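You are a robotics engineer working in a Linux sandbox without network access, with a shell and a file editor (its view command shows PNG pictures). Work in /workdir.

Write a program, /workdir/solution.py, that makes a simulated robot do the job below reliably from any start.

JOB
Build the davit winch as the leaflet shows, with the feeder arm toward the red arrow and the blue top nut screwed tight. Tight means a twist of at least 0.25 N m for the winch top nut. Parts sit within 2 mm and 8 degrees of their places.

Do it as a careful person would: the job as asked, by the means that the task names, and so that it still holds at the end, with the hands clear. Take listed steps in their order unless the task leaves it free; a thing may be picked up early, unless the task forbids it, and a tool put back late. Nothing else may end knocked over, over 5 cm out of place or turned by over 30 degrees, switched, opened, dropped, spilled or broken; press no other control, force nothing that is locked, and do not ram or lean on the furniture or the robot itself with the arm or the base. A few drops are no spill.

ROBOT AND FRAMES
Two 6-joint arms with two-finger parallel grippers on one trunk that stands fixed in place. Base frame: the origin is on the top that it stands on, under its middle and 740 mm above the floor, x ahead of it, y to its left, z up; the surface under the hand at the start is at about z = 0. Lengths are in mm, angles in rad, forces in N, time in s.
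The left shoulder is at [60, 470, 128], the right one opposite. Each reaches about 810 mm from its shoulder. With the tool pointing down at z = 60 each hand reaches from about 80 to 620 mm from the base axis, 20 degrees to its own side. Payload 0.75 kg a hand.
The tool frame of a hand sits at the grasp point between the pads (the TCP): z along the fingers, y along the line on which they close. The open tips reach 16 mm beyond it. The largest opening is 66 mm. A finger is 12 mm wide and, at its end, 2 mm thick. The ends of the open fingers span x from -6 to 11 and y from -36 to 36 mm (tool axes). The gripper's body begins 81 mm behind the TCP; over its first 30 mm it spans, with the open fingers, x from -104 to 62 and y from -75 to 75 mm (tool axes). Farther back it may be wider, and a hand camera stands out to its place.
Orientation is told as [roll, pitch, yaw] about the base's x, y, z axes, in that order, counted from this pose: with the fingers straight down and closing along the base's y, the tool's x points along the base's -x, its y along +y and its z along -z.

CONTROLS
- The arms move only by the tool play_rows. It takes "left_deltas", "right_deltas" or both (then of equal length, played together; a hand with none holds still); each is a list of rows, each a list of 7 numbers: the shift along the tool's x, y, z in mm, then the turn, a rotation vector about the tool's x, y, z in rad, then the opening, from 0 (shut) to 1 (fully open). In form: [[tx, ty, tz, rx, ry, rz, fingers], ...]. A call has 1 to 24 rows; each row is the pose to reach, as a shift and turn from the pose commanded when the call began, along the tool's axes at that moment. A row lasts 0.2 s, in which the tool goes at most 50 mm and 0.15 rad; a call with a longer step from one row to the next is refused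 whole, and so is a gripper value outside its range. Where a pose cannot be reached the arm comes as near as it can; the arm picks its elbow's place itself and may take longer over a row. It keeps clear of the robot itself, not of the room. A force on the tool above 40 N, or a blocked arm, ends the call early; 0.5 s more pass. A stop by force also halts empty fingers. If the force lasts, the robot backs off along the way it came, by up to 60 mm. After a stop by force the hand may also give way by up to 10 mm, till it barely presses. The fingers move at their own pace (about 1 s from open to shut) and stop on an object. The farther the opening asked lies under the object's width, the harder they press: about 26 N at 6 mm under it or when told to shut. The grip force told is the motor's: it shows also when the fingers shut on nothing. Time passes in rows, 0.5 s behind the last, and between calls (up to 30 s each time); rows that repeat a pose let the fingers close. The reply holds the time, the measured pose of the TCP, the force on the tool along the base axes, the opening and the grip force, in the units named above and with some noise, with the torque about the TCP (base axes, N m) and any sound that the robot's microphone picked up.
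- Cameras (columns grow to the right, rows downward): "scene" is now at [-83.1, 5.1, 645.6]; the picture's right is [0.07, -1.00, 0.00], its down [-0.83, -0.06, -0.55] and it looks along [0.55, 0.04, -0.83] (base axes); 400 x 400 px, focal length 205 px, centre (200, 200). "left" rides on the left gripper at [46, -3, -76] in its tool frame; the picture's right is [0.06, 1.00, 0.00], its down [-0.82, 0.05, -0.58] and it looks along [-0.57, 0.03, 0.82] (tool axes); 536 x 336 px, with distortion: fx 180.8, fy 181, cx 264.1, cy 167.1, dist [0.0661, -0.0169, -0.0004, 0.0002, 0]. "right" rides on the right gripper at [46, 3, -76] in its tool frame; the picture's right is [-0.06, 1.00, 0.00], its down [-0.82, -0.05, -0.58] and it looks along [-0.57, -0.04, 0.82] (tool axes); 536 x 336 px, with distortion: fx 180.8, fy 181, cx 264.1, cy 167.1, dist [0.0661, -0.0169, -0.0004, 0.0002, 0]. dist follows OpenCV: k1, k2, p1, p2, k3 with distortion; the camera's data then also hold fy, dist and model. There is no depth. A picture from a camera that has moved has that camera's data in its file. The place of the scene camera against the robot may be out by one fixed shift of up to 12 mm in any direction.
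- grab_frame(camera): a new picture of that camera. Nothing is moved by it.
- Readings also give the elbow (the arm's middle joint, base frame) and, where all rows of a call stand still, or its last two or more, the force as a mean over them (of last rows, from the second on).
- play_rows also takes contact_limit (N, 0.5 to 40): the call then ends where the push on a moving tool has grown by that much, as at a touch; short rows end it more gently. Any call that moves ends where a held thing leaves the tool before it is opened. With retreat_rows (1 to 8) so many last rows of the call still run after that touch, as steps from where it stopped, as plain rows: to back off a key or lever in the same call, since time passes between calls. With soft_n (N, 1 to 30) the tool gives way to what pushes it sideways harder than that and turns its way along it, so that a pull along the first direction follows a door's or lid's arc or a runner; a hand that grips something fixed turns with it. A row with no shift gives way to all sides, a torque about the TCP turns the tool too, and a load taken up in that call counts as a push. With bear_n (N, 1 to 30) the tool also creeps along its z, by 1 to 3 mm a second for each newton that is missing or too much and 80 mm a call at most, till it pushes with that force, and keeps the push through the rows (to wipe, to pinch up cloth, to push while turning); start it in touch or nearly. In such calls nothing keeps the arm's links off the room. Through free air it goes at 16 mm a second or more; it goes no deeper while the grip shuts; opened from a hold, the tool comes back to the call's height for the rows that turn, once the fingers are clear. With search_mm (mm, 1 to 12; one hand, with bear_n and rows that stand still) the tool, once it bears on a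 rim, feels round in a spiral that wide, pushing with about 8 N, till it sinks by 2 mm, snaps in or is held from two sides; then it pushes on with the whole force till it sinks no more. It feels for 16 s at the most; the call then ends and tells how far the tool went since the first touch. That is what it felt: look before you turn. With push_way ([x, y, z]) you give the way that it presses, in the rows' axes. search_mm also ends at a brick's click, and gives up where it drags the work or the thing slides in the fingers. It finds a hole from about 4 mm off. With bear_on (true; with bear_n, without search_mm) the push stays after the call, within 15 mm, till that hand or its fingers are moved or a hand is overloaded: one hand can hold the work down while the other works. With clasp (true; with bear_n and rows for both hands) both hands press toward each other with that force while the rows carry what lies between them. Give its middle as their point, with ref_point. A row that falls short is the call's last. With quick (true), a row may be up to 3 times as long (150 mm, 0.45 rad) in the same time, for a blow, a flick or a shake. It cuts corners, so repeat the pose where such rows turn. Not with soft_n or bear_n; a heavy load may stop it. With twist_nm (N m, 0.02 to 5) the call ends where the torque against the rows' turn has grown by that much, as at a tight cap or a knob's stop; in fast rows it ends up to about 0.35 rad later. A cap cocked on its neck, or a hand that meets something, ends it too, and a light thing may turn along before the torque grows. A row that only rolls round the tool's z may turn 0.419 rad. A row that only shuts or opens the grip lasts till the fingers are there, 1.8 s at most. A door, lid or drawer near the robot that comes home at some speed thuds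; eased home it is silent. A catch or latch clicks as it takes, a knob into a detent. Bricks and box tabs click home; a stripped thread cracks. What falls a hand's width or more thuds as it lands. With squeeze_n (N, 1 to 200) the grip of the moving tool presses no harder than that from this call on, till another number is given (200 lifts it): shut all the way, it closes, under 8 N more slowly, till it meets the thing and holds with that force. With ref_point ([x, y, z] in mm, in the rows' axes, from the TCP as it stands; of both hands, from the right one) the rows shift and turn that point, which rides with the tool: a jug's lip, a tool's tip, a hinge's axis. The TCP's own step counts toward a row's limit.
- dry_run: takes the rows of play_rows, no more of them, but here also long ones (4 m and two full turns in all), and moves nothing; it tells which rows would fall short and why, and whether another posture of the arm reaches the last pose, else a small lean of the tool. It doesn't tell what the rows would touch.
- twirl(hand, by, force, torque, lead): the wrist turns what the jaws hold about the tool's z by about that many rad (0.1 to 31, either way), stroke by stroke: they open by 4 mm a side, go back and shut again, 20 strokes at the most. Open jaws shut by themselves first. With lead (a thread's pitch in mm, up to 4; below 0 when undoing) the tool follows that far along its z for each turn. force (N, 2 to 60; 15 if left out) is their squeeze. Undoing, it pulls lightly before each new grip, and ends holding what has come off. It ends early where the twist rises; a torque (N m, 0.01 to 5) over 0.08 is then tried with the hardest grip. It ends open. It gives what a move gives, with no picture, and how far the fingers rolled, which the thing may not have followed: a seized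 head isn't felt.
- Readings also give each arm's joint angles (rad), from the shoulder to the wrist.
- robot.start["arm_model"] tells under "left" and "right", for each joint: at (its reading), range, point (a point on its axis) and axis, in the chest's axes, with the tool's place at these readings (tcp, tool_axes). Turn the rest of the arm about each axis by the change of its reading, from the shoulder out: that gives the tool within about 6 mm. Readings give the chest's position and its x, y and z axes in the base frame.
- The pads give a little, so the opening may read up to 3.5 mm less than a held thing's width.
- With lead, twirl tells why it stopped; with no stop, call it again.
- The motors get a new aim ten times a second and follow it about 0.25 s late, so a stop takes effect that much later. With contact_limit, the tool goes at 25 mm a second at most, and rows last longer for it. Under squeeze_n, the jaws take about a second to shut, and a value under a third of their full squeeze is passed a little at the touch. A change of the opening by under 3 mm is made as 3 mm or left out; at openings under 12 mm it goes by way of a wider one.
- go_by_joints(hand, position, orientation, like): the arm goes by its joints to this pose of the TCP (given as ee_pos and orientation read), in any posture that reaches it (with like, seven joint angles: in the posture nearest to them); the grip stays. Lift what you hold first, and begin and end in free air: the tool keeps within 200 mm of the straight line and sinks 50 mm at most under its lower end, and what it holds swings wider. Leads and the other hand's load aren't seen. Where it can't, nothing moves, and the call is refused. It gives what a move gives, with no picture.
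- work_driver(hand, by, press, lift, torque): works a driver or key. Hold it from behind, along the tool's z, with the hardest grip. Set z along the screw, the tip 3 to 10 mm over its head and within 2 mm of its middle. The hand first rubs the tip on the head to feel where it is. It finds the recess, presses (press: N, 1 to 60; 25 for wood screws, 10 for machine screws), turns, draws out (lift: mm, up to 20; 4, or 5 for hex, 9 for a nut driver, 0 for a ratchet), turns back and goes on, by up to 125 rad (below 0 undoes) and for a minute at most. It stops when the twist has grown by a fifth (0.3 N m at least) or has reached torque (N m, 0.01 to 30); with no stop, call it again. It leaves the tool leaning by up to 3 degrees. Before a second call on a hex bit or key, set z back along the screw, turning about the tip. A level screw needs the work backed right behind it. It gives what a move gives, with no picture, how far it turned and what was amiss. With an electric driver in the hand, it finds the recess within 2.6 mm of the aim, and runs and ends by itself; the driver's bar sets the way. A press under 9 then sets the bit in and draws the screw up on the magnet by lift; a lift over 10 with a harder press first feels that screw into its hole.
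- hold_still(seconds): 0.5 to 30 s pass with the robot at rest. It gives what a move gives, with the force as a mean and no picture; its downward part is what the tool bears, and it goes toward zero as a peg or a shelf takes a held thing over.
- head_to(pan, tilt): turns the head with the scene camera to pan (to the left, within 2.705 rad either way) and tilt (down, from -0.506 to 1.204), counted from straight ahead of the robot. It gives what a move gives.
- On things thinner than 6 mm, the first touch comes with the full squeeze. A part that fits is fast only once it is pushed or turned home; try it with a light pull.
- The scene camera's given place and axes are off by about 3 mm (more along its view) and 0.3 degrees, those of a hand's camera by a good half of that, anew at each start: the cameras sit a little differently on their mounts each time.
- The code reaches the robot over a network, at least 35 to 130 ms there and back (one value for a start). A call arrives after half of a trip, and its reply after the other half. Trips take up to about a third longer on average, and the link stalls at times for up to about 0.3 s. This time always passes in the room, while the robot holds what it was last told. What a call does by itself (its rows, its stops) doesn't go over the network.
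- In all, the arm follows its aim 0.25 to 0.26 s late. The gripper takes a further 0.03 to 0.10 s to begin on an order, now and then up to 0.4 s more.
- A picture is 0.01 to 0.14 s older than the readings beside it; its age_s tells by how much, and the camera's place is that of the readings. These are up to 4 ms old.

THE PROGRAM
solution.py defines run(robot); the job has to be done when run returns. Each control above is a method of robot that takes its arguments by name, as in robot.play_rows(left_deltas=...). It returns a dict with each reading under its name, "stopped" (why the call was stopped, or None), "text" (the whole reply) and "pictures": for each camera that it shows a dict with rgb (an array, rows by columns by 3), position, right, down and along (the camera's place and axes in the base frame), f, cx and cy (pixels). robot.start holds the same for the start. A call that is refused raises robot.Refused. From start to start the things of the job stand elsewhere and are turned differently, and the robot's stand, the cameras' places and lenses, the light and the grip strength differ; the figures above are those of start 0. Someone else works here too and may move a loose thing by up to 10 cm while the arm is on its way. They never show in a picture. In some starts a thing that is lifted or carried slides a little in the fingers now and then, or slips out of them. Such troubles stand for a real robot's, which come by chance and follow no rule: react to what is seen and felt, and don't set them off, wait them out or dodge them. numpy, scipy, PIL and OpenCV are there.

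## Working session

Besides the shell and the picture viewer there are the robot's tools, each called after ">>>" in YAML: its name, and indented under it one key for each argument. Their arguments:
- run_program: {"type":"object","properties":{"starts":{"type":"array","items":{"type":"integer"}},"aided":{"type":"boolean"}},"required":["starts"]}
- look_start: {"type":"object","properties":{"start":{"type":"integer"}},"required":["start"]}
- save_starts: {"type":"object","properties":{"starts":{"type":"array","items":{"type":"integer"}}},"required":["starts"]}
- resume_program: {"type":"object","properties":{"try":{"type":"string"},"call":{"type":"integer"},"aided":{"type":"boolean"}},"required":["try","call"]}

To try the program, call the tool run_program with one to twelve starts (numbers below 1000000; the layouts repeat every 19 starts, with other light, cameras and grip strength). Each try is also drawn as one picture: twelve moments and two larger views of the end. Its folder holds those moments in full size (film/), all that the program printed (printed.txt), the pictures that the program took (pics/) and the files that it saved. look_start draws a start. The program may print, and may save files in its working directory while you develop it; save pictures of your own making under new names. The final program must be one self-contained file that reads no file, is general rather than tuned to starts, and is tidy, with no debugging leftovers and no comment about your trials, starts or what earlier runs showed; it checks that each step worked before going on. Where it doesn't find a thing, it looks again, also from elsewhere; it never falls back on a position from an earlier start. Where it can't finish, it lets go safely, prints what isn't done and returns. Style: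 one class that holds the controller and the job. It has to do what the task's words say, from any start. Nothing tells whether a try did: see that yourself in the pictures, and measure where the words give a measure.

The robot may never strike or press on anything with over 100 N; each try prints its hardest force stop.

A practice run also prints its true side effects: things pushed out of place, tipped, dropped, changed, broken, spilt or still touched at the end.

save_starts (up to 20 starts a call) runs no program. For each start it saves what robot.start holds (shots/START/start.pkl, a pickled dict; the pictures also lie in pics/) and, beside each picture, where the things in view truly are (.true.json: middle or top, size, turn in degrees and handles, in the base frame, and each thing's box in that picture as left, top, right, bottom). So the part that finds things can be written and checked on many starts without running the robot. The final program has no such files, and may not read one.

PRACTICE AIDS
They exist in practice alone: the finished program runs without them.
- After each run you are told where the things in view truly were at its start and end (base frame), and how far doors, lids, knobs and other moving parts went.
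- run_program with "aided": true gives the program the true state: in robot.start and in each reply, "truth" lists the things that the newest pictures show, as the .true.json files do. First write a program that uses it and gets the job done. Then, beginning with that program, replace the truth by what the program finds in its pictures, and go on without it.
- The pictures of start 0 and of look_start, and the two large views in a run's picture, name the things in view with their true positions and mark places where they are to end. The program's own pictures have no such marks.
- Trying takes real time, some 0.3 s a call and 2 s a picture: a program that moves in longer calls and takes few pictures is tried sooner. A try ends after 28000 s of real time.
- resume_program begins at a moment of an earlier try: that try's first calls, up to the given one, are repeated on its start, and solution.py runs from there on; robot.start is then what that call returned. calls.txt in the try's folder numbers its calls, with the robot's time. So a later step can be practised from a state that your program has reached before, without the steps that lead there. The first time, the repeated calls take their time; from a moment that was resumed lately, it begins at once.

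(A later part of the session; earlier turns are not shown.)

```bash
cd /workdir; wc -l src/* dev/harness.py; cat src/a_geometry.py src/b_vision.py
```

```text
  150 src/a_geometry.py
  181 src/b_vision.py
  169 src/c_shapes.py
  261 src/d_find.py
  191 src/e_plan.py
  177 src/f_motion.py
  250 src/g_look.py
  329 src/h_job.py
  136 dev/harness.py
 1844 total
"""Builds the davit winch from the kit on the mat, in the order of the leaflet.

The arms' readings are several millimetres and degrees off, so everything is located by fitting
the known outlines of the pedestal and the parts to the pictures of the hand cameras.
Lengths are in mm, angles in rad; poses are 4 x 4 matrices.
"""
import math
from types import SimpleNamespace as Record

import cv2
import numpy as np
from scipy.spatial.transform import Rotation

TURN = 2 * math.pi
UP = np.array([0.0, 0.0, 1.0])
POINTING_DOWN = np.diag([-1.0, 1.0, -1.0])


# ---------------------------------------------------------------- poses

def rot(axis, angle):
    """Rotation matrix about the x (0), y (1) or z (2) axis."""
    c, s = math.cos(angle), math.sin(angle)
    i, j = (axis + 1) % 3, (axis + 2) % 3
    R = np.eye(3)
    R[i, i], R[i, j], R[j, i], R[j, j] = c, -s, s, c
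    return R


def pose(R=None, p=(0, 0, 0)):
    M = np.eye(4)
    if R is not None:
        M[:3, :3] = R
    M[:3, 3] = p
    return M


def upright(p, yaw=0.0):
    return pose(rot(2, yaw), p)


def inverse(M):
    return pose(M[:3, :3].T, -M[:3, :3].T @ M[:3, 3])


def apply(M, points):
    return np.asarray(points) @ M[:3, :3].T + M[:3, 3]


def shifted(M, by):
    return pose(M[:3, :3], M[:3, 3] + by)


def from_vector(v):
    """Pose from a shift and a rotation vector."""
    return pose(cv2.Rodrigues(np.array(v[3:6], float))[0], v[:3])


def to_vector(M):
    return np.r_[M[:3, 3], Rotation.from_matrix(M[:3, :3]).as_rotvec()]


def skew(v):
    return np.array([[0, -v[2], v[1]], [v[2], 0, -v[0]], [-v[1], v[0], 0]])


def adjoint(M):
    """Carries a small motion (shift, turn) from the frame M to its parent."""
    A = np.zeros((6, 6))
    A[:3, :3] = A[3:, 3:] = M[:3, :3]
    A[:3, 3:] = skew(M[:3, 3]) @ M[:3, :3]
    return A


def wrap(angle, period=TURN):
    return (angle + period / 2) % period - period / 2


def yaw_of(M):
    return math.atan2(M[1, 0], M[0, 0])


def lean_of(M):
    return math.acos(min(1.0, max(-1.0, M[2, 2])))


def heading(angle):
    return np.array([math.cos(angle), math.sin(angle), 0.0])


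def tool_axes(yaw, tilt):
    """Fingers pointing down, their tips swung forward by tilt; the camera is behind them."""
    return rot(2, yaw) @ rot(1, -tilt) @ POINTING_DOWN


def block(xs, ys, zs):
    return np.stack(np.meshgrid(xs, ys, zs), -1).reshape(-1, 3).astype(float)


def norm(v):
    return np.linalg.norm(v, axis=-1)


# ---------------------------------------------------------------- arm kinematics
# Joints: waist, shoulder, elbow, forearm roll, wrist pitch, wrist roll.

WRIST_TO_TOOL = np.array([[0.0, 0, 1], [0, 1, 0], [-1, 0, 0]])


def arm_dimensions(model, chest):
    points = np.array(model['point'], float)
    shoulder, elbow, wrist = points[1], points[3], points[5]
    upper = elbow - shoulder
    return Record(shoulder=shoulder + chest, upper=norm(upper), fore=norm(wrist - elbow),
                  hand=norm(np.array(model['tcp']) - wrist),
                  bend=math.acos(upper[2] / norm(upper)) - model['at'][1],
                  limits=np.array(model['range'])[[0, 1, 3, 4, 5, 6]])


def forward(arm, q):
    """The tool's pose, and a point on and the direction of each joint's axis."""
    waist = rot(2, q[0])
    lean = q[1] + arm.bend
    elbow = arm.shoulder + arm.upper * (waist @ [math.sin(lean), 0, math.cos(lean)])
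    fore = waist @ rot(1, q[1] + q[2] - math.pi / 2)
    wrist = elbow + arm.fore * fore[:, 0]
    rolled = fore @ rot(0, q[3])
    hand = rolled @ rot(1, q[4]) @ rot(0, q[5])
    points = np.array([arm.shoulder, arm.shoulder, elbow, wrist, wrist, wrist])
    axes = np.array([UP, waist[:, 1], waist[:, 1], fore[:, 0], rolled[:, 1], hand[:, 0]])
    return pose(hand @ WRIST_TO_TOOL, wrist + arm.hand * hand[:, 0]), points, axes


def joints_for(arm, tool):
    """Joint angles with the elbow up and the wrist bent down; None if out of reach."""
    x, y, z = tool[:3, 3] - arm.hand * tool[:3, 2] - arm.shoulder
    out, span = math.hypot(x, y), math.sqrt(x * x + y * y + z * z)
    if not 120 < span < arm.upper + arm.fore - 0.5:
        return None
    rise = math.atan2(z, out) + math.acos((arm.upper ** 2 + span ** 2 - arm.fore ** 2) / (2 * arm.upper * span))
    slope = math.atan2(z - arm.upper * math.sin(rise), out - arm.upper * math.cos(rise))
    waist, shoulder = math.atan2(y, x), math.pi / 2 - rise - arm.bend
    W = (rot(2, waist) @ rot(1, -slope)).T @ tool[:3, :3] @ WRIST_TO_TOOL.T
    return np.array([waist, shoulder, math.pi / 2 - slope - shoulder, math.atan2(W[1, 0], -W[2, 0]),
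                     math.acos(min(1.0, max(-1.0, W[0, 0]))), math.atan2(W[0, 1], W[0, 2])])


def jacobian(tool, points, axes):
    """Motion of the tool (shift, turn; base axes) for each joint."""
    return np.vstack([np.cross(axes, tool[:3, 3] - points).T, axes.T])
from a_geometry import *  #DEV


# ---------------------------------------------------------------- cameras

def camera_pose(picture):
    U, _, V = np.linalg.svd(np.c_[picture['right'], picture['down'], picture['along']])
    return pose(U @ V, picture['position'])


def make_view(picture):
    rgb = np.asarray(picture['rgb'], np.uint8)
    return Record(rgb=rgb, soft=cv2.GaussianBlur(rgb.astype(np.float32), (0, 0), 0.6),
                  focal=np.array([picture['f'], picture.get('fy', picture['f'])], float),
                  centre=np.array([picture['cx'], picture['cy']], float),
                  dist=np.array(picture.get('dist', np.zeros(5)), float),
                  camera=camera_pose(picture), blind=np.zeros(rgb.shape[:2], np.uint8))


def project(view, points):
    """Pixels of points that are given in the camera's frame."""
    depth = np.maximum(points[..., 2], 1e-3)
    x, y = points[..., 0] / depth, points[..., 1] / depth
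    k1, k2, p1, p2, k3 = view.dist
    r2 = np.minimum(x * x + y * y, 3.2)
    k = 1 + r2 * (k1 + r2 * (k2 + r2 * k3))
    near = r2 < 3.2
    u = x * k + near * (2 * p1 * x * y + p2 * (r2 + 2 * x * x))
    v = y * k + near * (p1 * (r2 + 2 * y * y) + 2 * p2 * x * y)
    return np.stack([u, v], -1) * view.focal + view.centre


def pixels_of(view, points):
    return project(view, apply(inverse(view.camera), points))


def on_plane(view, pixels, z):
    """Where the rays of these pixels meet the level z."""
    K = np.array([[view.focal[0], 0, view.centre[0]], [0, view.focal[1], view.centre[1]], [0, 0, 1]])
    flat = cv2.undistortPoints(np.array(pixels, float).reshape(-1, 1, 2), K, view.dist).reshape(-1, 2)
    rays = np.c_[flat, np.ones(len(flat))] @ view.camera[:3, :3].T
    eye = view.camera[:3, 3]
    return eye + rays * ((z - eye[2]) / np.minimum(rays[:, 2], -1e-3))[:, None]


def in_sight(view, uv, margin=3):
    h, w = view.blind.shape
    ok = (uv[..., 0] > margin) & (uv[..., 0] < w - 1 - margin) & (uv[..., 1] > margin) & (uv[..., 1] < h - 1 - margin)
    at = np.round(uv[ok]).astype(int)
    ok[ok] = view.blind[at[:, 1], at[:, 0]] == 0
    return ok


def sample(image, uv):
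    uv = np.clip(uv, -1000, 2000).astype(np.float32)
    grid = uv if uv.ndim == 3 else uv[:, None]
    values = cv2.remap(image, grid, None, cv2.INTER_LINEAR, borderMode=cv2.BORDER_REPLICATE)
    return values if uv.ndim == 3 else values[:, 0]


def blot(view, points, grow):
    """Marks the convex hull of these points (camera's frame) as hidden."""
    hull = cv2.convexHull(np.clip(np.round(project(view, points)), -3000, 3000).astype(np.int32))
    cv2.fillConvexPoly(view.blind, hull, 1)
    cv2.polylines(view.blind, [hull], True, 1, grow)


def tints(rgb):
    """How green, how warm and how red each pixel is, whatever its brightness."""
    r, g, b = rgb[..., 0], rgb[..., 1], rgb[..., 2]
    level = (r + g + b) / 3 + 8
    return np.stack([(g - (r + b) / 2) / level, (r - b) / level, (r - g) / level], -1)


# ---------------------------------------------------------------- outlines
# An outline is an array of rows: a point on an edge and the edge's direction there.

def rim(radius, z, centre=(0, 0), count=None):
    count = count or int(np.clip(radius * 2.2, 16, 56))
    a = (np.arange(count) + 0.5) * 2 * math.pi / count
    return np.c_[centre[0] + radius * np.cos(a), centre[1] + radius * np.sin(a), np.full(count, z),
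                 -np.sin(a), np.cos(a), 0 * a]


def segment(a, b, count, skip=0.12):
    a, b = np.array(a, float), np.array(b, float)
    along = np.linspace(skip, 1 - skip, count)[:, None] if count > 1 else np.array([[0.5]])
    return np.c_[a + (b - a) * along, np.tile((b - a) / norm(b - a), (count, 1))]


def loop(corners, z, spacing, skip=0.12):
    corners = np.c_[np.array(corners, float), np.full(len(corners), z)]
    return np.vstack([segment(a, b, max(1, round(norm(b - a) / spacing)), skip)
                      for a, b in zip(corners, np.roll(corners, -1, 0))])


def flanks(radius, low, high, eye, centre=(0, 0), count=8):
    """The two lines where an upright cylinder turns away from the eye."""
    away = eye[:2] - centre
    middle, half = math.atan2(away[1], away[0]), math.acos(min(1.0, radius / max(norm(away), 1e-6)))
    feet = [np.r_[centre, 0] + radius * heading(middle + side * half) for side in (1, -1)]
    return np.vstack([segment(foot + low * UP, foot + high * UP, count) for foot in feet])


def facing(edges, eye, sign=1):
    """Those points of a counter-clockwise edge whose outer wall faces the eye (or faces away)."""
    outward = np.c_[edges[:, 4], -edges[:, 3]]
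    return edges[sign * ((eye[:2] - edges[:, :2]) * outward).sum(1) > 0]


def behind(points, eye, cylinders, pad=0.0):
    """Which points are hidden by upright cylinders, each given as (x, y, radius, bottom, top)."""
    way = eye - points
    rise = np.where(abs(way[:, 2]) < 1e-6, 1e-6, way[:, 2])
    hidden = np.zeros(len(points), bool)
    for x, y, radius, low, high in cylinders:
        a, b = (low + 0.3 - points[:, 2]) / rise, (high - 0.3 - points[:, 2]) / rise
        enter, leave = np.maximum(np.minimum(a, b), 0), np.minimum(np.maximum(a, b), 1)
        off = points[:, :2] - (x, y)
        t = np.clip(-(off * way[:, :2]).sum(1) / ((way[:, :2] ** 2).sum(1) + 1e-9), enter, np.maximum(enter, leave))
        own = (norm(off) < radius + 0.5) & (points[:, 2] > low - 0.5) & (points[:, 2] < high + 0.5)
        hidden |= (leave > enter) & (norm(off + t[:, None] * way[:, :2]) < np.where(own, radius - 0.2, radius + pad))
    return hidden


def nearest_edges(view, uv, normals, reach):
    """For each pixel: the offset to the likeliest edge along its normal, and that edge's contrast."""
    steps = np.arange(-reach - 1, reach + 1.01, 0.5)
    colours = sample(view.soft, uv[:, None] + steps[None, :, None] * normals[:, None])
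    slope = norm(colours[:, 2:] - colours[:, :-2])
    steps = steps[1:-1]
    inner = slope[:, 1:-1]
    merit = inner * ((inner >= slope[:, :-2]) & (inner >= slope[:, 2:])) * np.exp(-(steps[1:-1] / reach) ** 2)
    rows, best = np.arange(len(uv)), merit.argmax(1) + 1
    a, b, c = slope[rows, best - 1], slope[rows, best], slope[rows, best + 1]
    offsets = steps[best] + 0.5 * np.clip(0.5 * (a - c) / np.minimum(a - 2 * b + c, -1e-6), -0.5, 0.5)
    level = colours[rows, best + 1].mean(1) + 25
    return offsets, np.where(merit.max(1) > 0, b / level, 0)


def fit_outline(view, outline, seen_at, spread, reaches, first=None, frame=None):
    """Fits a pose in the camera's frame so that the outline lies on the picture's edges.

    outline(eye) gives the edges that show from the eye's place. seen_at is the expected pose, and spread
    its covariance for small motions of frame (the thing's own frame unless another is given).
    """
    frame = seen_at if frame is None else frame
    within = inverse(frame) @ seen_at
    motion = np.zeros(6) if first is None else to_vector(inverse(frame) @ first @ inverse(within))
    prior = np.linalg.inv(spread)
    result = Record(pose=seen_at, spread=spread, support=0.0, count=0)
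    for reach in reaches:
        M = frame @ from_vector(motion) @ within
        edges = outline(inverse(M)[:3, 3])
        points = apply(M, edges[:, :3])
        uv = project(view, points)
        ok = (points[:, 2] > 15) & in_sight(view, uv)
        if ok.sum() < 6:
            return result
        edges, points, uv = edges[ok], points[ok], uv[ok]
        along = project(view, points + 0.2 * edges[:, 3:6] @ M[:3, :3].T) - uv
        normals = np.c_[-along[:, 1], along[:, 0]] / (norm(along)[:, None] + 1e-9)
        offsets, contrast = nearest_edges(view, uv, normals, reach)
        pull = np.stack([((project(view, points + 0.05 * axis) - uv) * normals).sum(1) / 0.05
                         for axis in frame[:3, :3].T], 1)
        J = np.c_[pull, np.cross(apply(inverse(frame), points) - motion[:3], pull)]
        trust = np.clip((contrast - 0.04) / 0.16, 0, 1) / 0.6 ** 2
        step = np.zeros(6)
        for scale in max(0.45, reach / 5) * np.array([2.5, 1.6, 1, 1]):
            weight = trust / (1 + ((offsets - J @ step) / scale) ** 2) ** 2
            information = J.T @ (weight[:, None] * J) + prior
            step = np.linalg.solve(information, J.T @ (weight * offsets) - prior @ motion)
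        motion = motion + step
        agrees = (abs(offsets - J @ step) < 0.8) & (contrast > 0.07)
        result = Record(pose=frame @ from_vector(motion) @ within, spread=np.linalg.inv(information),
                        support=float(agrees.mean()), count=int(agrees.sum()))
    return result


def spread_of(shift, turn):
    return np.diag(np.r_[np.broadcast_to(shift, 3), np.broadcast_to(turn, 3)] ** 2)
```

```bash
cd /workdir; cat src/c_shapes.py src/d_find.py
```

```text
from b_vision import *  #DEV


# ---------------------------------------------------------------- the kit
# A thing's frame has its origin under its axis. Tiers are (radius, bottom, top), rims (radius, level)
# and prisms (counter-clockwise corners, bottom, top).

MAT, TALLEST = 9.0, 110.0
PADS = np.array([3.0, 0.0, 11.5])
LEAFLET = Record(length=420, foot=-96, ridge=50, height=265)
SOCKET, POCKET = 36.25, 36.2
PLATE = [(90, 85), (-90, 85), (-90, -85), (90, -85)]
ARROW = [(86.65, 0), (64.85, 15.3), (64.85, -15.3)]
POCKET_WALL = np.array([(9, 2.3), (-5.5, 5.3), (-8.7, 3), (-8.7, -3), (-5.5, -5.3), (9, -2.3)])
PLATE_TOP, DISC_TOP, POCKET_TOP, SOCKET_TOP, COLLAR_TOP, POST_TOP = 20.2, 36.0, 43.2, 45.2, 66.8, 161.0
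PEDESTAL = [(0, 0, 60, PLATE_TOP, 35), (0, 0, 18.1, 35, COLLAR_TOP), (0, 0, 13.9, COLLAR_TOP, 141),
            (0, 0, 12.5, 141, 153), (0, 0, 11, 153, POST_TOP)]


def hexagon(flats):
    return np.array([flats / math.sqrt(3) * heading(math.pi / 6 + k * math.pi / 3)[:2] for k in range(6)])


def toothed(teeth, root, tip, foot, land, height, first):
    """A gear; foot and land are the shares of a pitch that a tooth takes at root and tip, first is a tooth's angle."""
    pitch = TURN / teeth
    steps = [(root, -foot), (tip, -land), (tip, land), (root, foot)]
    corners = [r * heading(first + (k + share / 2) * pitch)[:2] for k in range(teeth) for r, share in steps]
    return dict(prisms=[(np.array(corners), 0, height)], period=pitch,
                across=first + TURN / 4 + (np.arange(teeth) + 0.5) * pitch)


def shape(height, radius, hold, face, colour, across=np.radians(np.arange(0, 360, 10)), middle=0.0, **more):
    """A kind of part.

    hold:   the level of the fingertips on it, and its width there
    face:   a ring (level, inner and outer radius) by whose colour it is told, and that colour's range
    across: the hand's yaws, in the part's frame, at which the fingers lie well on it; middle is the pads' x
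    period: the turn after which it looks the same (0 if round)
    rests:  the level at which it lies in the kit, and holder the tiers of what it stands in there
    bulk:   cylinders (x, radius, bottom, top) that take up its room
    weight: in kg, where it matters to the arm
    """
    usual = dict(tiers=[], rims=[], prisms=[], period=0.0, rests=MAT, holder=[], bulk=[(0, radius, 0, height)], weight=0.0)
    holds = [Record(yaw=yaw, width=width, x=x) for yaw, width, x in np.broadcast(across, hold[1], middle)]
    return Record(height=height, radius=radius, level=hold[0], holds=holds, face=face, colour=np.array(colour),
                  **{**usual, **more})


PAWL = np.array([(8.6, 1.45), (-5.75, 4.9), (-8.5, 2.4), (-8.5, -2.4), (-5.75, -4.9), (8.6, -1.45)])
FEEDER_ARM = np.array([(45.5, -7.4), (45.5, 7.4), (21, 7.4), (21, -7.4)])
JAW_BULK = [(0, 37.5, 0, 4.9), (0, 24, 4.9, 13.6)]
STEEL = [(-0.85, 0.18, 0.01), (1.0, 0.36, 0.18)]
WOOD = [(-0.25, 0.36, -0.26), (0.45, 0.57, -0.08)]
SHAPES = {
    'pawl': shape(19, 9, (9.5, [9.5] * 4 + [17.1] * 2), (19, 0, 3), STEEL, prisms=[(PAWL, 0, 19)], period=TURN,
                  across=np.radians([13.5, -13.5, 166.5, -166.5, 90, -90]), middle=[-3.5] * 4 + [0] * 2,
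                  bulk=[(-3.5, 5, 0, 19), (4.5, 4, 0, 19)]),
    'axle': shape(30.6, 4, (14, 8), (9.3, 7, 10), WOOD, tiers=[(4.05, 0, 30.4)], holder=[(11, 0, 9.3)]),
    'large gear': shape(10, 16.1, (2, 32), (10, 5.5, 12.5), [(-0.9, 0.34, -0.62), (0.6, 0.58, -0.16)],
                        rims=[(4.15, 10)], **toothed(16, 13.6, 16.15, 0.69, 0.32, 10, 0.14)),
    'small gear': shape(10, 11.6, (2, 23), (10, 5.2, 8.5), STEEL,
                        rims=[(4.15, 10)], **toothed(11, 9.1, 11.65, 0.68, 0.32, 10, 0.21)),
    'thrust ring': shape(7.6, 23.5, (1.2, 47), (7.4, 16, 22), [(-0.4, 0.95, -0.2), (0.4, 1.7, 0.12)],
                         tiers=[(23.5, 0, 7.4)], rims=[(14.35, 7.4)]),
    'bearing': shape(15.6, 19.6, (3.5, 39), (15.5, 15.5, 18.5), [(-0.8, 0.1, 0.03), (0.2, 0.35, 0.19)],
                     tiers=[(19.65, 0, 15.5)], rims=[(14.35, 15.5)]),
    'spacer': shape(9, 19, (1.5, 38), (8.9, 15.5, 18), [(0.5, 0.22, 0.0), (1.2, 0.42, 0.16)],
                    tiers=[(19, 0, 8.9)], rims=[(14.35, 8.9)]),
    'drum': shape(79, 59, (64, 56), (79, 21.5, 26.5), STEEL, tiers=[(28, 58, 79)], rims=[(19.92, 79)],
                  bulk=[(0, 59, 0, 42), (0, 48, 42, 53), (0, 28, 53, 79)], weight=0.5),
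    'black jaw': shape(13.6, 37, (6, 48), (13.4, 16.5, 22.5), [(-0.95, 0.17, 0.07), (-0.35, 0.34, 0.21)],
                       tiers=[(37, 0, 1.9), (24, 4.9, 13.4)], rims=[(15.2, 13.4)], bulk=JAW_BULK),
    'grey jaw': shape(13.6, 37, (6, 48), (13.4, 16.5, 22.5), [(-0.15, 0.17, 0.07), (0.7, 0.34, 0.21)],
                      tiers=[(37.5, 3, 4.9), (24, 4.6, 13.4)], rims=[(14.9, 13.4)], bulk=JAW_BULK),
    'feeder arm': shape(8.3, 21, (2.2, 39.5), (8.3, 15, 19.5), STEEL, tiers=[(20.9, 0, 8.3)], period=TURN,
                        prisms=[(hexagon(24.1), 8.3, 8.3), (FEEDER_ARM, 8.3, 8.3)], rests=38.2, holder=[(18, -29, 0)],
                        bulk=[(0, 21, 0, 8.3), (27, 8, 0, 8.3), (40, 8, -24, 8.3)],
                        across=np.radians([-150, -30, 30, 150])),
    'spindle': shape(97, 10.8, (87.5, 21.6), (34.5, 11, 16.5), WOOD, tiers=[(8.05, 0, 85.5), (10.8, 85.5, 97)],
                     holder=[(17.9, 0, 34.5)], bulk=[(0, 8, 0, 85.5), (0, 10.8, 85.5, 97)]),
    'top nut': shape(14, 20, (3, 40), (14, 13, 17.5), [(-0.5, -0.25, 0.36), (0.3, 0.18, 0.8)],
                     rims=[(11.6, 14)], **toothed(12, 18.6, 20.1, 0.75, 0.28, 14, 0.19)),
}


def step(kind, x, y, seat, *gates, yaw=0.0):
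    """A part's place on the pedestal, and the levels from which it is guided on its way down to it."""
    return Record(kind=kind, seat=upright((x, y, seat), yaw), gates=gates)


POST = (POST_TOP, 153, 141)
STEPS = [step('pawl', 0, POCKET, DISC_TOP, POCKET_TOP), step('pawl', 0, -POCKET, DISC_TOP, POCKET_TOP, yaw=math.pi),
         *[step('axle', side * SOCKET, 0, DISC_TOP, SOCKET_TOP) for side in (1, -1)],
         *[step('large gear', side * SOCKET, 0, 45.8, 66.6) for side in (1, -1)],
         *[step('small gear', side * SOCKET, 0, 55.8, 66.6) for side in (1, -1)],
         step('thrust ring', 0, 0, 67.8, *POST), step('bearing', 0, 0, 75.6, *POST), step('spacer', 0, 0, 91.8, *POST),
         step('bearing', 0, 0, 100.5, *POST), step('drum', 0, 0, 38.5, POST_TOP, 80),
         step('black jaw', 0, 0, 117.5, *POST), step('grey jaw', 0, 0, 131.2, *POST),
         step('feeder arm', 0, 0, 144.3, POST_TOP, 153), step('spindle', 0, 0, 75.5, POST_TOP),
         step('top nut', 0, 0, 159, 172.5)]
THREAD = Record(pitch=2.0, end=153.0, tight=0.25)


def prism_edges(corners, low, high, eye):
    if len(corners) > 8 or low == high:
        return loop(corners, high, 3.5, 0.25)
    edges = [loop(corners, high, 1.2, 0.2), facing(loop(corners, low, 1.2, 0.2), eye)]
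    sides = np.roll(corners, -1, 0) - corners
    shows = sides[:, 1] * (eye[0] - corners[:, 0]) - sides[:, 0] * (eye[1] - corners[:, 1]) > 0
    for corner in corners[shows != np.roll(shows, 1)]:
        edges.append(segment([*corner, low], [*corner, high], 12, 0.07))
    return np.vstack(edges)


def part_outline(form, eye, tiers=()):
    """The edges of a part that show from the eye; further tiers are those of its holder."""
    tiers = list(form.tiers) + list(tiers)
    edges = [rim(radius, z) for radius, z in form.rims] + [prism_edges(*prism, eye) for prism in form.prisms]
    for radius, low, high in tiers:
        edges += [rim(radius, high), facing(rim(radius, low), eye),
                  flanks(radius, low, high, eye, count=int(np.clip((high - low) / 1.8, 1, 18)))]
    edges = np.vstack(edges)
    hidden = behind(edges[:, :3], eye, [(0, 0, *tier) for tier in tiers])
    for radius, low, high in tiers:
        hidden |= (norm(edges[:, :2]) < radius - 1) & (edges[:, 2] > low - 0.1) & (edges[:, 2] < high - 0.1)
    return edges[~hidden]


PEDESTAL_EDGES = np.vstack(
    [loop(PLATE, PLATE_TOP, 9, 0.06), loop(ARROW, PLATE_TOP, 5), rim(8.35, POST_TOP, count=24),
     rim(10.8, POST_TOP, count=24), rim(18.1, COLLAR_TOP, count=24)]
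    + [rim(radius, SOCKET_TOP, (side * SOCKET, 0)) for side in (1, -1) for radius in (4.2, 8.42)]
    + [loop(side * (POCKET_WALL + (0, POCKET)), POCKET_TOP, 3.5, 0.25) for side in (1, -1)])


def pedestal_outline(eye, covers=()):
    """The edges of the pedestal that show; covers are the cylinders of what stands on or before it."""
    edges = np.vstack([PEDESTAL_EDGES, rim(60, 34.7), facing(rim(60, PLATE_TOP), eye),
                       flanks(18.1, DISC_TOP, COLLAR_TOP, eye, count=6), flanks(13.9, COLLAR_TOP, 141, eye, count=14)])
    hidden = behind(edges[:, :3], eye, PEDESTAL, 0.8)
    for x, y, radius, low, high in covers:
        hidden |= behind(edges[:, :3], eye, [(x, y, radius, low, high)], 1.5)
        hidden |= (norm(edges[:, :2] - (x, y)) < radius + 0.5) & (edges[:, 2] > low - 1) & (edges[:, 2] < high + 0.5)
    return edges[~hidden]


# ---------------------------------------------------------------- the gripper (tool frame)

def finger_outline(gap):
    edges = []
    for side in (1, -1):
        near, far, inner, back, outer = [(x, side * (gap / 2 + y), z) for x, y, z in (
            (8.1, 0, 15.1), (-1.6, 0, 15.1), (-17.6, 4.33, -30.9), (8.1, 2.48, 15.1), (14.6, 14.85, -15.9))]
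        edges += [segment(near, far, 6, 0.2), segment(far, inner, 14, 0.05), segment(back, outer, 14, 0.05)]
    return np.vstack(edges)


FINGER_TIP = np.array([(8.1, 0, 15.1), (-1.6, 0, 15.1), (8.1, 2.5, 15.1), (-17.6, 4.3, -30.9), (14.6, 15, -15.9),
                       (17, 0, -16), (25, 2, -45), (-25, 4, -55)])
FINGER_ROOT = np.array([(16, 9, -16), (14.6, 15, -15.9), (17, 40, -38), (24, 45, -50), (30, 3, -62), (-27, 5, -66),
                        (27, 45, -70)])


def mask_fingers(view, mount, gap):
    for side in (1, -1):
        for piece in (FINGER_TIP, FINGER_ROOT):
            blot(view, apply(inverse(mount), (piece + (0, gap / 2, 0)) * (1, side, 1)), 3)
    view.blind[int(view.centre[1] + 0.85 * view.focal[1]):] = 1
from c_shapes import *  #DEV


# ---------------------------------------------------------------- coarse search in a picture

def from_above(view, centre, z, half, step):
    """The picture redrawn as a map of the level z (rows along y, columns along x), and where it shows anything."""
    ticks = np.arange(-round(half / step), round(half / step) + 1) * step
    places = np.stack([*np.meshgrid(centre[0] + ticks, centre[1] + ticks), np.full((len(ticks),) * 2, z)], -1)
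    points = apply(inverse(view.camera), places)
    uv = project(view, points)
    return Record(rgb=sample(view.soft, uv), places=places, step=step, shown=(points[..., 2] > 15) & in_sight(view, uv))


def greenness(rgb):
    return np.clip((rgb[..., 1] - rgb[..., 0]) / (rgb[..., 1] + 6) / 0.12 - 0.4, 0, 1) * (rgb[..., 1] > 0.92 * rgb[..., 2])


def slide(image, kernel):
    return cv2.filter2D(image.astype(np.float32), -1, kernel.astype(np.float32), borderType=cv2.BORDER_CONSTANT)


def spot_pedestal(view, centre, half, yaws):
    """The pose at which grey plate, bronze disc, red arrow and the mat around them match best, and the match."""
    chart = from_above(view, centre, PLATE_TOP + 4, half + 130, 3.0)
    _, warm, red = np.moveaxis(tints(chart.rgb), -1, 0)
    green = greenness(chart.rgb)
    arrow = np.clip((red - 0.55) / 0.3, 0, 1)
    bronze = np.clip((warm - 0.25) / 0.25, 0, 1) * (1 - arrow)
    grey = np.clip(1.5 - (abs(warm) + abs(red)) / 0.3, 0, 1) * (1 - green) * (chart.rgb.mean(-1) > 45)
    ticks = np.arange(-44, 45) * chart.step
    cells = np.stack(np.meshgrid(ticks, ticks), -1)
    best = (-1.0, None)
    for yaw in yaws:
        x, y = np.moveaxis(cells @ rot(2, yaw)[:2, :2], -1, 0)
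        beyond, radius = np.maximum(abs(x) - 90, abs(y) - 85), np.hypot(x, y)
        regions = [(bronze, radius < 56, 0.25), (grey, (radius > 66) & (beyond < -2), 0.35),
                   (green, (beyond > 3) & (beyond < 18), 0.3), (arrow, np.hypot(x - 72, y) < 9, 0.1)]
        match = sum(weight * slide(look * chart.shown, region)
                    / np.maximum(slide(chart.shown, region), 0.6 * region.sum()) for look, region, weight in regions)
        at = np.unravel_index(match.argmax(), match.shape)
        if match[at] > best[0]:
            best = (float(match[at]), upright([*chart.places[at][:2], 0], yaw))
    return best[1], best[0]


def spot_mat(view, pedestal):
    """The mat's pose and half sides, from the green that lies around the pedestal."""
    chart = from_above(view, pedestal[:2, 3], MAT, 600, 4.0)
    green = ((greenness(chart.rgb) > 0.6) & chart.shown).astype(np.uint8)
    green = cv2.morphologyEx(green, cv2.MORPH_OPEN, np.ones((3, 3), np.uint8))
    around = norm(chart.places[..., :2] - pedestal[:2, 3]) < 115
    pieces = cv2.connectedComponents(cv2.dilate(green | around, np.ones((5, 5), np.uint8)))[1]
    mat = (pieces == pieces[around][0]) & (green > 0)
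    centre, sides, angle = cv2.minAreaRect(chart.places[mat][:, :2].astype(np.float32))
    return Record(place=upright([*centre, MAT], math.radians(angle)), half=np.array(sides) / 2)


def spot_leaflet(view, mat):
    """The pose at which the standing leaflet's printed face matches best, and the match."""
    _, warm, red = np.moveaxis(tints(view.soft), -1, 0)
    grey = view.soft.mean(-1)
    level = cv2.blur(grey, (7, 7))
    paper = np.clip((0.36 - warm) / 0.1, 0, 1) * np.clip((red + 0.12) / 0.08, 0, 1) * np.clip(level / 25 - 2, 0, 1)
    printed = paper * np.clip(cv2.blur(abs(grey - level), (7, 7)) / (level + 10) / 0.06, 0, 1)
    looks = np.dstack([printed, paper]).astype(np.float32)
    long, high = np.linspace(-0.95, 0.95, 9), np.linspace(0.05, 0.95, 5)
    inside = block(long, high, (0,))
    outside = np.vstack([block(long, (-0.07, 1.07), (0,)), block((-1.08, 1.08), high, (0,))])
    along, up, _ = np.vstack([inside, outside]).T
    face = np.c_[along * LEAFLET.length / 2, LEAFLET.foot + up * (LEAFLET.ridge - LEAFLET.foot), up * LEAFLET.height]

    def best_of(centre, half, step, yaws):
        ticks = np.arange(-half, half + 1, step)
        places = block(centre[0] + ticks, centre[1] + ticks, (0,))
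        matches = []
        for yaw in yaws:
            seen = sample(looks, pixels_of(view, places[:, None] + face @ rot(2, yaw).T))
            fronts = (mat.place[:3, 3] - places) @ heading(yaw - math.pi / 2) > -LEAFLET.foot
            matches.append((seen[:, :len(inside), 0].mean(1) - 0.6 * seen[:, len(inside):, 1].mean(1)) * fronts)
        i, j = np.unravel_index(np.argmax(matches), np.shape(matches))
        return upright(places[j], yaws[i]), float(matches[i][j])

    place, _ = best_of(mat.place[:2, 3], 440, 20, yaw_of(mat.place) + np.radians(
        [side + off for side in (0, 90, 180, 270) for off in (-8, 0, 8)]))
    place, match = best_of(place[:2, 3], 60, 4, yaw_of(place) + np.radians(np.arange(-8, 8.1, 1)))
    corners = [(side * LEAFLET.length / 2, y, z) for y, z, sides in (
        (LEAFLET.foot, 2, (-1, 1)), (LEAFLET.ridge, LEAFLET.height, (1, -1))) for side in sides]
    edges = np.vstack([segment(a, b, 25, 0.05) for a, b in zip(corners, corners[1:] + corners[:1])])
    fit = fit_outline(view, lambda eye: edges, inverse(view.camera) @ place, spread_of((15, 15, 3), (0.005, 0.005, 0.04)),
                      (5, 4, 3, 2))
    place = view.camera @ fit.pose
    return upright([*place[:2, 3], 0], yaw_of(place)), match


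def colour_code(rgb):
    """Brightness, red over green and blue over green, as logarithms."""
    r, g, b = np.moveaxis(np.log(rgb + 8), -1, 0)
    return np.stack([(r + g + b) / 3, r - g, b - g], -1)


def spot_part(view, form, centre, half, level, most=3):
    """Poses at which the face of such a part matches the picture best, each with its match."""
    step = 0.8 if form.radius < 18 else 1.25
    z, inner, outer = form.face
    edges = part_outline(form, np.array([0.0, 0.0, 1e4]), form.holder)
    edges = edges[(abs(edges[:, 2] - z) < 0.3) & (edges[:, 5] == 0)]
    size = int(norm(edges[:, :2]).max() / step) + 2
    chart = from_above(view, centre, level + z, half + size * step, step)
    around = from_above(view, centre, MAT, half + 90, 4.0)
    mat = around.shown & (greenness(around.rgb) > 0.9)
    if mat.sum() < 30:
        return []
    code = colour_code(chart.rgb)
    slope = cv2.Sobel(code, -1, 1, 0, scale=0.25 / step) + 1j * cv2.Sobel(code, -1, 0, 1, scale=0.25 / step)
    field = (slope ** 2 * (1, 3, 3)).sum(-1) * chart.shown
    field = cv2.GaussianBlur(np.dstack([field.real, field.imag]) / (abs(field) + 0.012)[..., None], (0, 0), 0.7)
    radius = np.hypot(*np.mgrid[-size:size + 1, -size:size + 1]) * step
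    face = (radius >= inner) & (radius <= outer)
    share = slide(chart.shown, face) / face.sum()
    ground = np.median(colour_code(around.rgb[mat]), 0)
    colour = slide((code - ground) * chart.shown[..., None], face) / (face.sum() * np.maximum(share, 0.05))[..., None]
    misfit = norm((colour - np.clip(colour, *form.colour)) * (2, 4, 4))
    best, turn = np.full(share.shape, -1.0), np.zeros(share.shape)
    count = max(1, round(form.period / 0.2)) if form.period in (0, TURN) else 5
    for yaw in np.arange(count) * form.period / count:
        R = rot(2, yaw)[:2, :2]
        at, way = np.round(edges[:, :2] @ R.T / step).astype(int) + size, edges[:, 3:5] @ R.T
        kernel = np.zeros(face.shape, complex)
        np.add.at(kernel, (at[:, 1], at[:, 0]), -(way[:, 0] + 1j * way[:, 1]) ** 2 / len(edges))
        match = slide(field[..., 0], kernel.real) + slide(field[..., 1], kernel.imag)
        turn[match > best], best = yaw, np.maximum(best, match)
    best = np.where((share > 0.6) & (norm(chart.places[..., :2] - centre[:2]) < half), best - misfit, -1)
    found = []
    while len(found) < most and best.max() > 0.15:
        at = np.unravel_index(best.argmax(), best.shape)
        found.append(Record(place=upright([*chart.places[at][:2], level], turn[at]), match=best[at]))
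        best[norm(chart.places - chart.places[at]) < outer + 5] = -1
    return found


# ---------------------------------------------------------------- how far the arms are from their readings
# The errors are: six joint offsets, the give of five joints under weight, a shift of the arm's foot, six joint
# offsets that are forgotten as the arm moves on, and the shift and turn of the loose part that is being watched.

ERROR_SPREAD = np.r_[0.02, 0.012, 0.012, 0.035, 0.035, 0.045, np.full(5, 0.006), 14.0, 14.0, 2.0,
                     0.0012, 0.0012, 0.0012, 0.002, 0.002, 0.002, np.zeros(3)]
FOOT, PASSING, WATCHED = slice(11, 14), slice(14, 20), slice(20, 23)


def joint_loads(arm, q):
    """How heavily the arm's own weight bears on each joint; about 1 is usual."""
    tool, points, axes = forward(arm, q)
    places = [(points[1] + points[2]) / 2, (points[2] + points[3]) / 2, (points[3] + tool[:3, 3]) / 2]
    loads = np.zeros(6)
    for place, mass, joints in zip(places, (0.8, 0.7, 1.0), (2, 4, 6)):
        loads[:joints] -= mass * (np.cross(place - points, UP) * axes).sum(1)[:joints]
    return loads / [1, 600, 400, 100, 100, 100]


def joint_errors(arm, q):
    """Matrix that turns the errors into joint angles at this posture."""
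    return np.hstack([np.eye(6), np.diag(joint_loads(arm, q))[:, 1:], np.zeros((6, 3)), np.eye(6), np.zeros((6, 3))])


def true_pose(arm, q, read):
    """Where the tool truly is, and how it moves (shift, turn; base axes) with each of the errors."""
    E = joint_errors(arm, q)
    tool, points, axes = forward(arm, q + E @ arm.errors)
    G = jacobian(tool, points, axes) @ E
    G[:3, FOOT] = np.eye(3)
    return shifted(tool @ inverse(forward(arm, q)[0]) @ read, arm.errors[FOOT]), G


def readings_for(arm, tool):
    """The joint readings at which the tool truly has this pose; None if out of reach."""
    q = joints_for(arm, shifted(tool, -arm.errors[FOOT]))
    if q is None:
        return None
    guess = q - arm.errors[:6]
    return q - joint_errors(arm, guess) @ arm.errors


def depth_doubt(form, seen_at):
    """A small part's distance is hard to tell from its size: the spread along the ray, in the part's frame."""
    ray = inverse(seen_at)[:3, 3] - form.height / 2 * UP
    along = np.r_[ray * (0.003 + 0.0011 * norm(ray) / max(form.radius, form.height / 3)), 0, 0, 0]
    return np.outer(along, along)


def observe(arm, view, outline, place, reaches, least, first=None, form=None):
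    """Fits the pedestal or a part that is expected at place, and refines the errors from it. None if it doesn't fit."""
    tool, G = true_pose(arm, view.joints, view.read)
    camera = tool @ arm.mount
    expected = inverse(camera) @ place
    G = -adjoint(inverse(place) @ pose(p=tool[:3, 3])) @ G
    jitter = adjoint(inverse(place) @ camera)
    noise = jitter @ spread_of(0.1, 0.0007) @ jitter.T
    if form:
        G[[0, 1, 5], WATCHED] = np.eye(3)
        noise += depth_doubt(form, expected) + spread_of((0.1, 0.1, 0.15), (0.006, 0.006, 0.01))
    total = G @ arm.doubt @ G.T + noise
    fit = fit_outline(view, outline, expected, total, reaches, None if first is None else inverse(camera) @ first)
    if fit.support < least[0] or fit.count < least[1]:
        return None
    surprise = np.linalg.solve(total, to_vector(inverse(expected) @ fit.pose))
    gain = np.linalg.solve(total, G @ arm.doubt).T
    fit.errors = arm.errors + arm.doubt @ G.T @ surprise
    fit.doubt = arm.doubt - gain @ (total - 3 * fit.spread @ np.linalg.solve(total + 2 * fit.spread, total)) @ gain.T
    fit.doubt = (fit.doubt + fit.doubt.T) / 2
    x, y, yaw = fit.errors[WATCHED]
    fit.place, fit.errors[WATCHED] = place @ upright((x, y, 0), yaw), 0
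    fit.oddness = math.sqrt(max(0.0, surprise @ total @ surprise))
    return fit


def watch_anew(arm, form, doubt):
    """Starts to watch a part whose place is known to about doubt."""
    arm.doubt[WATCHED] = arm.doubt[:, WATCHED] = 0
    arm.doubt[WATCHED, WATCHED] = np.diag([doubt, doubt, 0.15 if form.period else 1e-4]) ** 2


def forget(arm, travel):
    """The passing errors fade with the angle that the joints have travelled."""
    keep = np.ones(len(ERROR_SPREAD))
    keep[PASSING] = np.exp(-abs(travel) / 0.15 - norm(travel) / 0.6 - 0.02)
    arm.errors = arm.errors * keep
    arm.doubt = arm.doubt * np.outer(keep, keep) + np.diag((1 - keep ** 2) * ERROR_SPREAD ** 2)


# ---------------------------------------------------------------- how far the joints end from their commands
# For each joint: a constant, the sag under load, the friction, its growth with load, and the sag under a held part.

USUAL_LAGS = np.array([[0, 0, 2.5, 0, 0], [8.5, 15, 13, 8, 12], [0, 0, 7, 0, 6],
                       [0, 0, 4, 0, 0], [1.5, 7, 3.2, 0, 0], [0, 0, 3.5, 0, 0]]) / 1000
LAG_SPREAD = np.array([[1, 0, 1.5, 0, 0], [3, 5, 2, 3, 12], [3, 3, 2, 0, 12],
                       [4, 4, 2, 0, 8], [3, 4, 1.5, 0, 12], [3, 0, 1.5, 0, 0]]) / 1000
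LAG_NOISE = np.array([2, 4, 4, 4, 4, 4]) / 1000


def lag_terms(arm, q, way):
    load = joint_loads(arm, q) - (0, 1.1, 0, 0, 0, 0)
    return np.c_[np.ones(6), load, -way * np.ones(6), -way * load, np.full(6, arm.held.form.weight if arm.held else 0)]


def lag_at(arm, q, way):
    """How far each joint ends beyond its command when it gets to q going up (1) or down (-1)."""
    return (lag_terms(arm, q, way) * arm.lags).sum(1)


def learn_lags(arm, lag, moved):
    """Refines the lags of the joints that have just moved freely."""
    terms = lag_terms(arm, arm.q, np.sign(moved))
    for j in np.flatnonzero(abs(moved) > 0.008):
        arm.lag_doubt[j, 0, 0] += 0.0005 ** 2
        link = arm.lag_doubt[j] @ terms[j]
        total = terms[j] @ link + LAG_NOISE[j] ** 2
        surprise = lag[j] - terms[j] @ arm.lags[j]
        total = max(total, surprise ** 2 / 4)
        arm.lags[j] += link * surprise / total
        arm.lag_doubt[j] -= np.outer(link, link) / total
```

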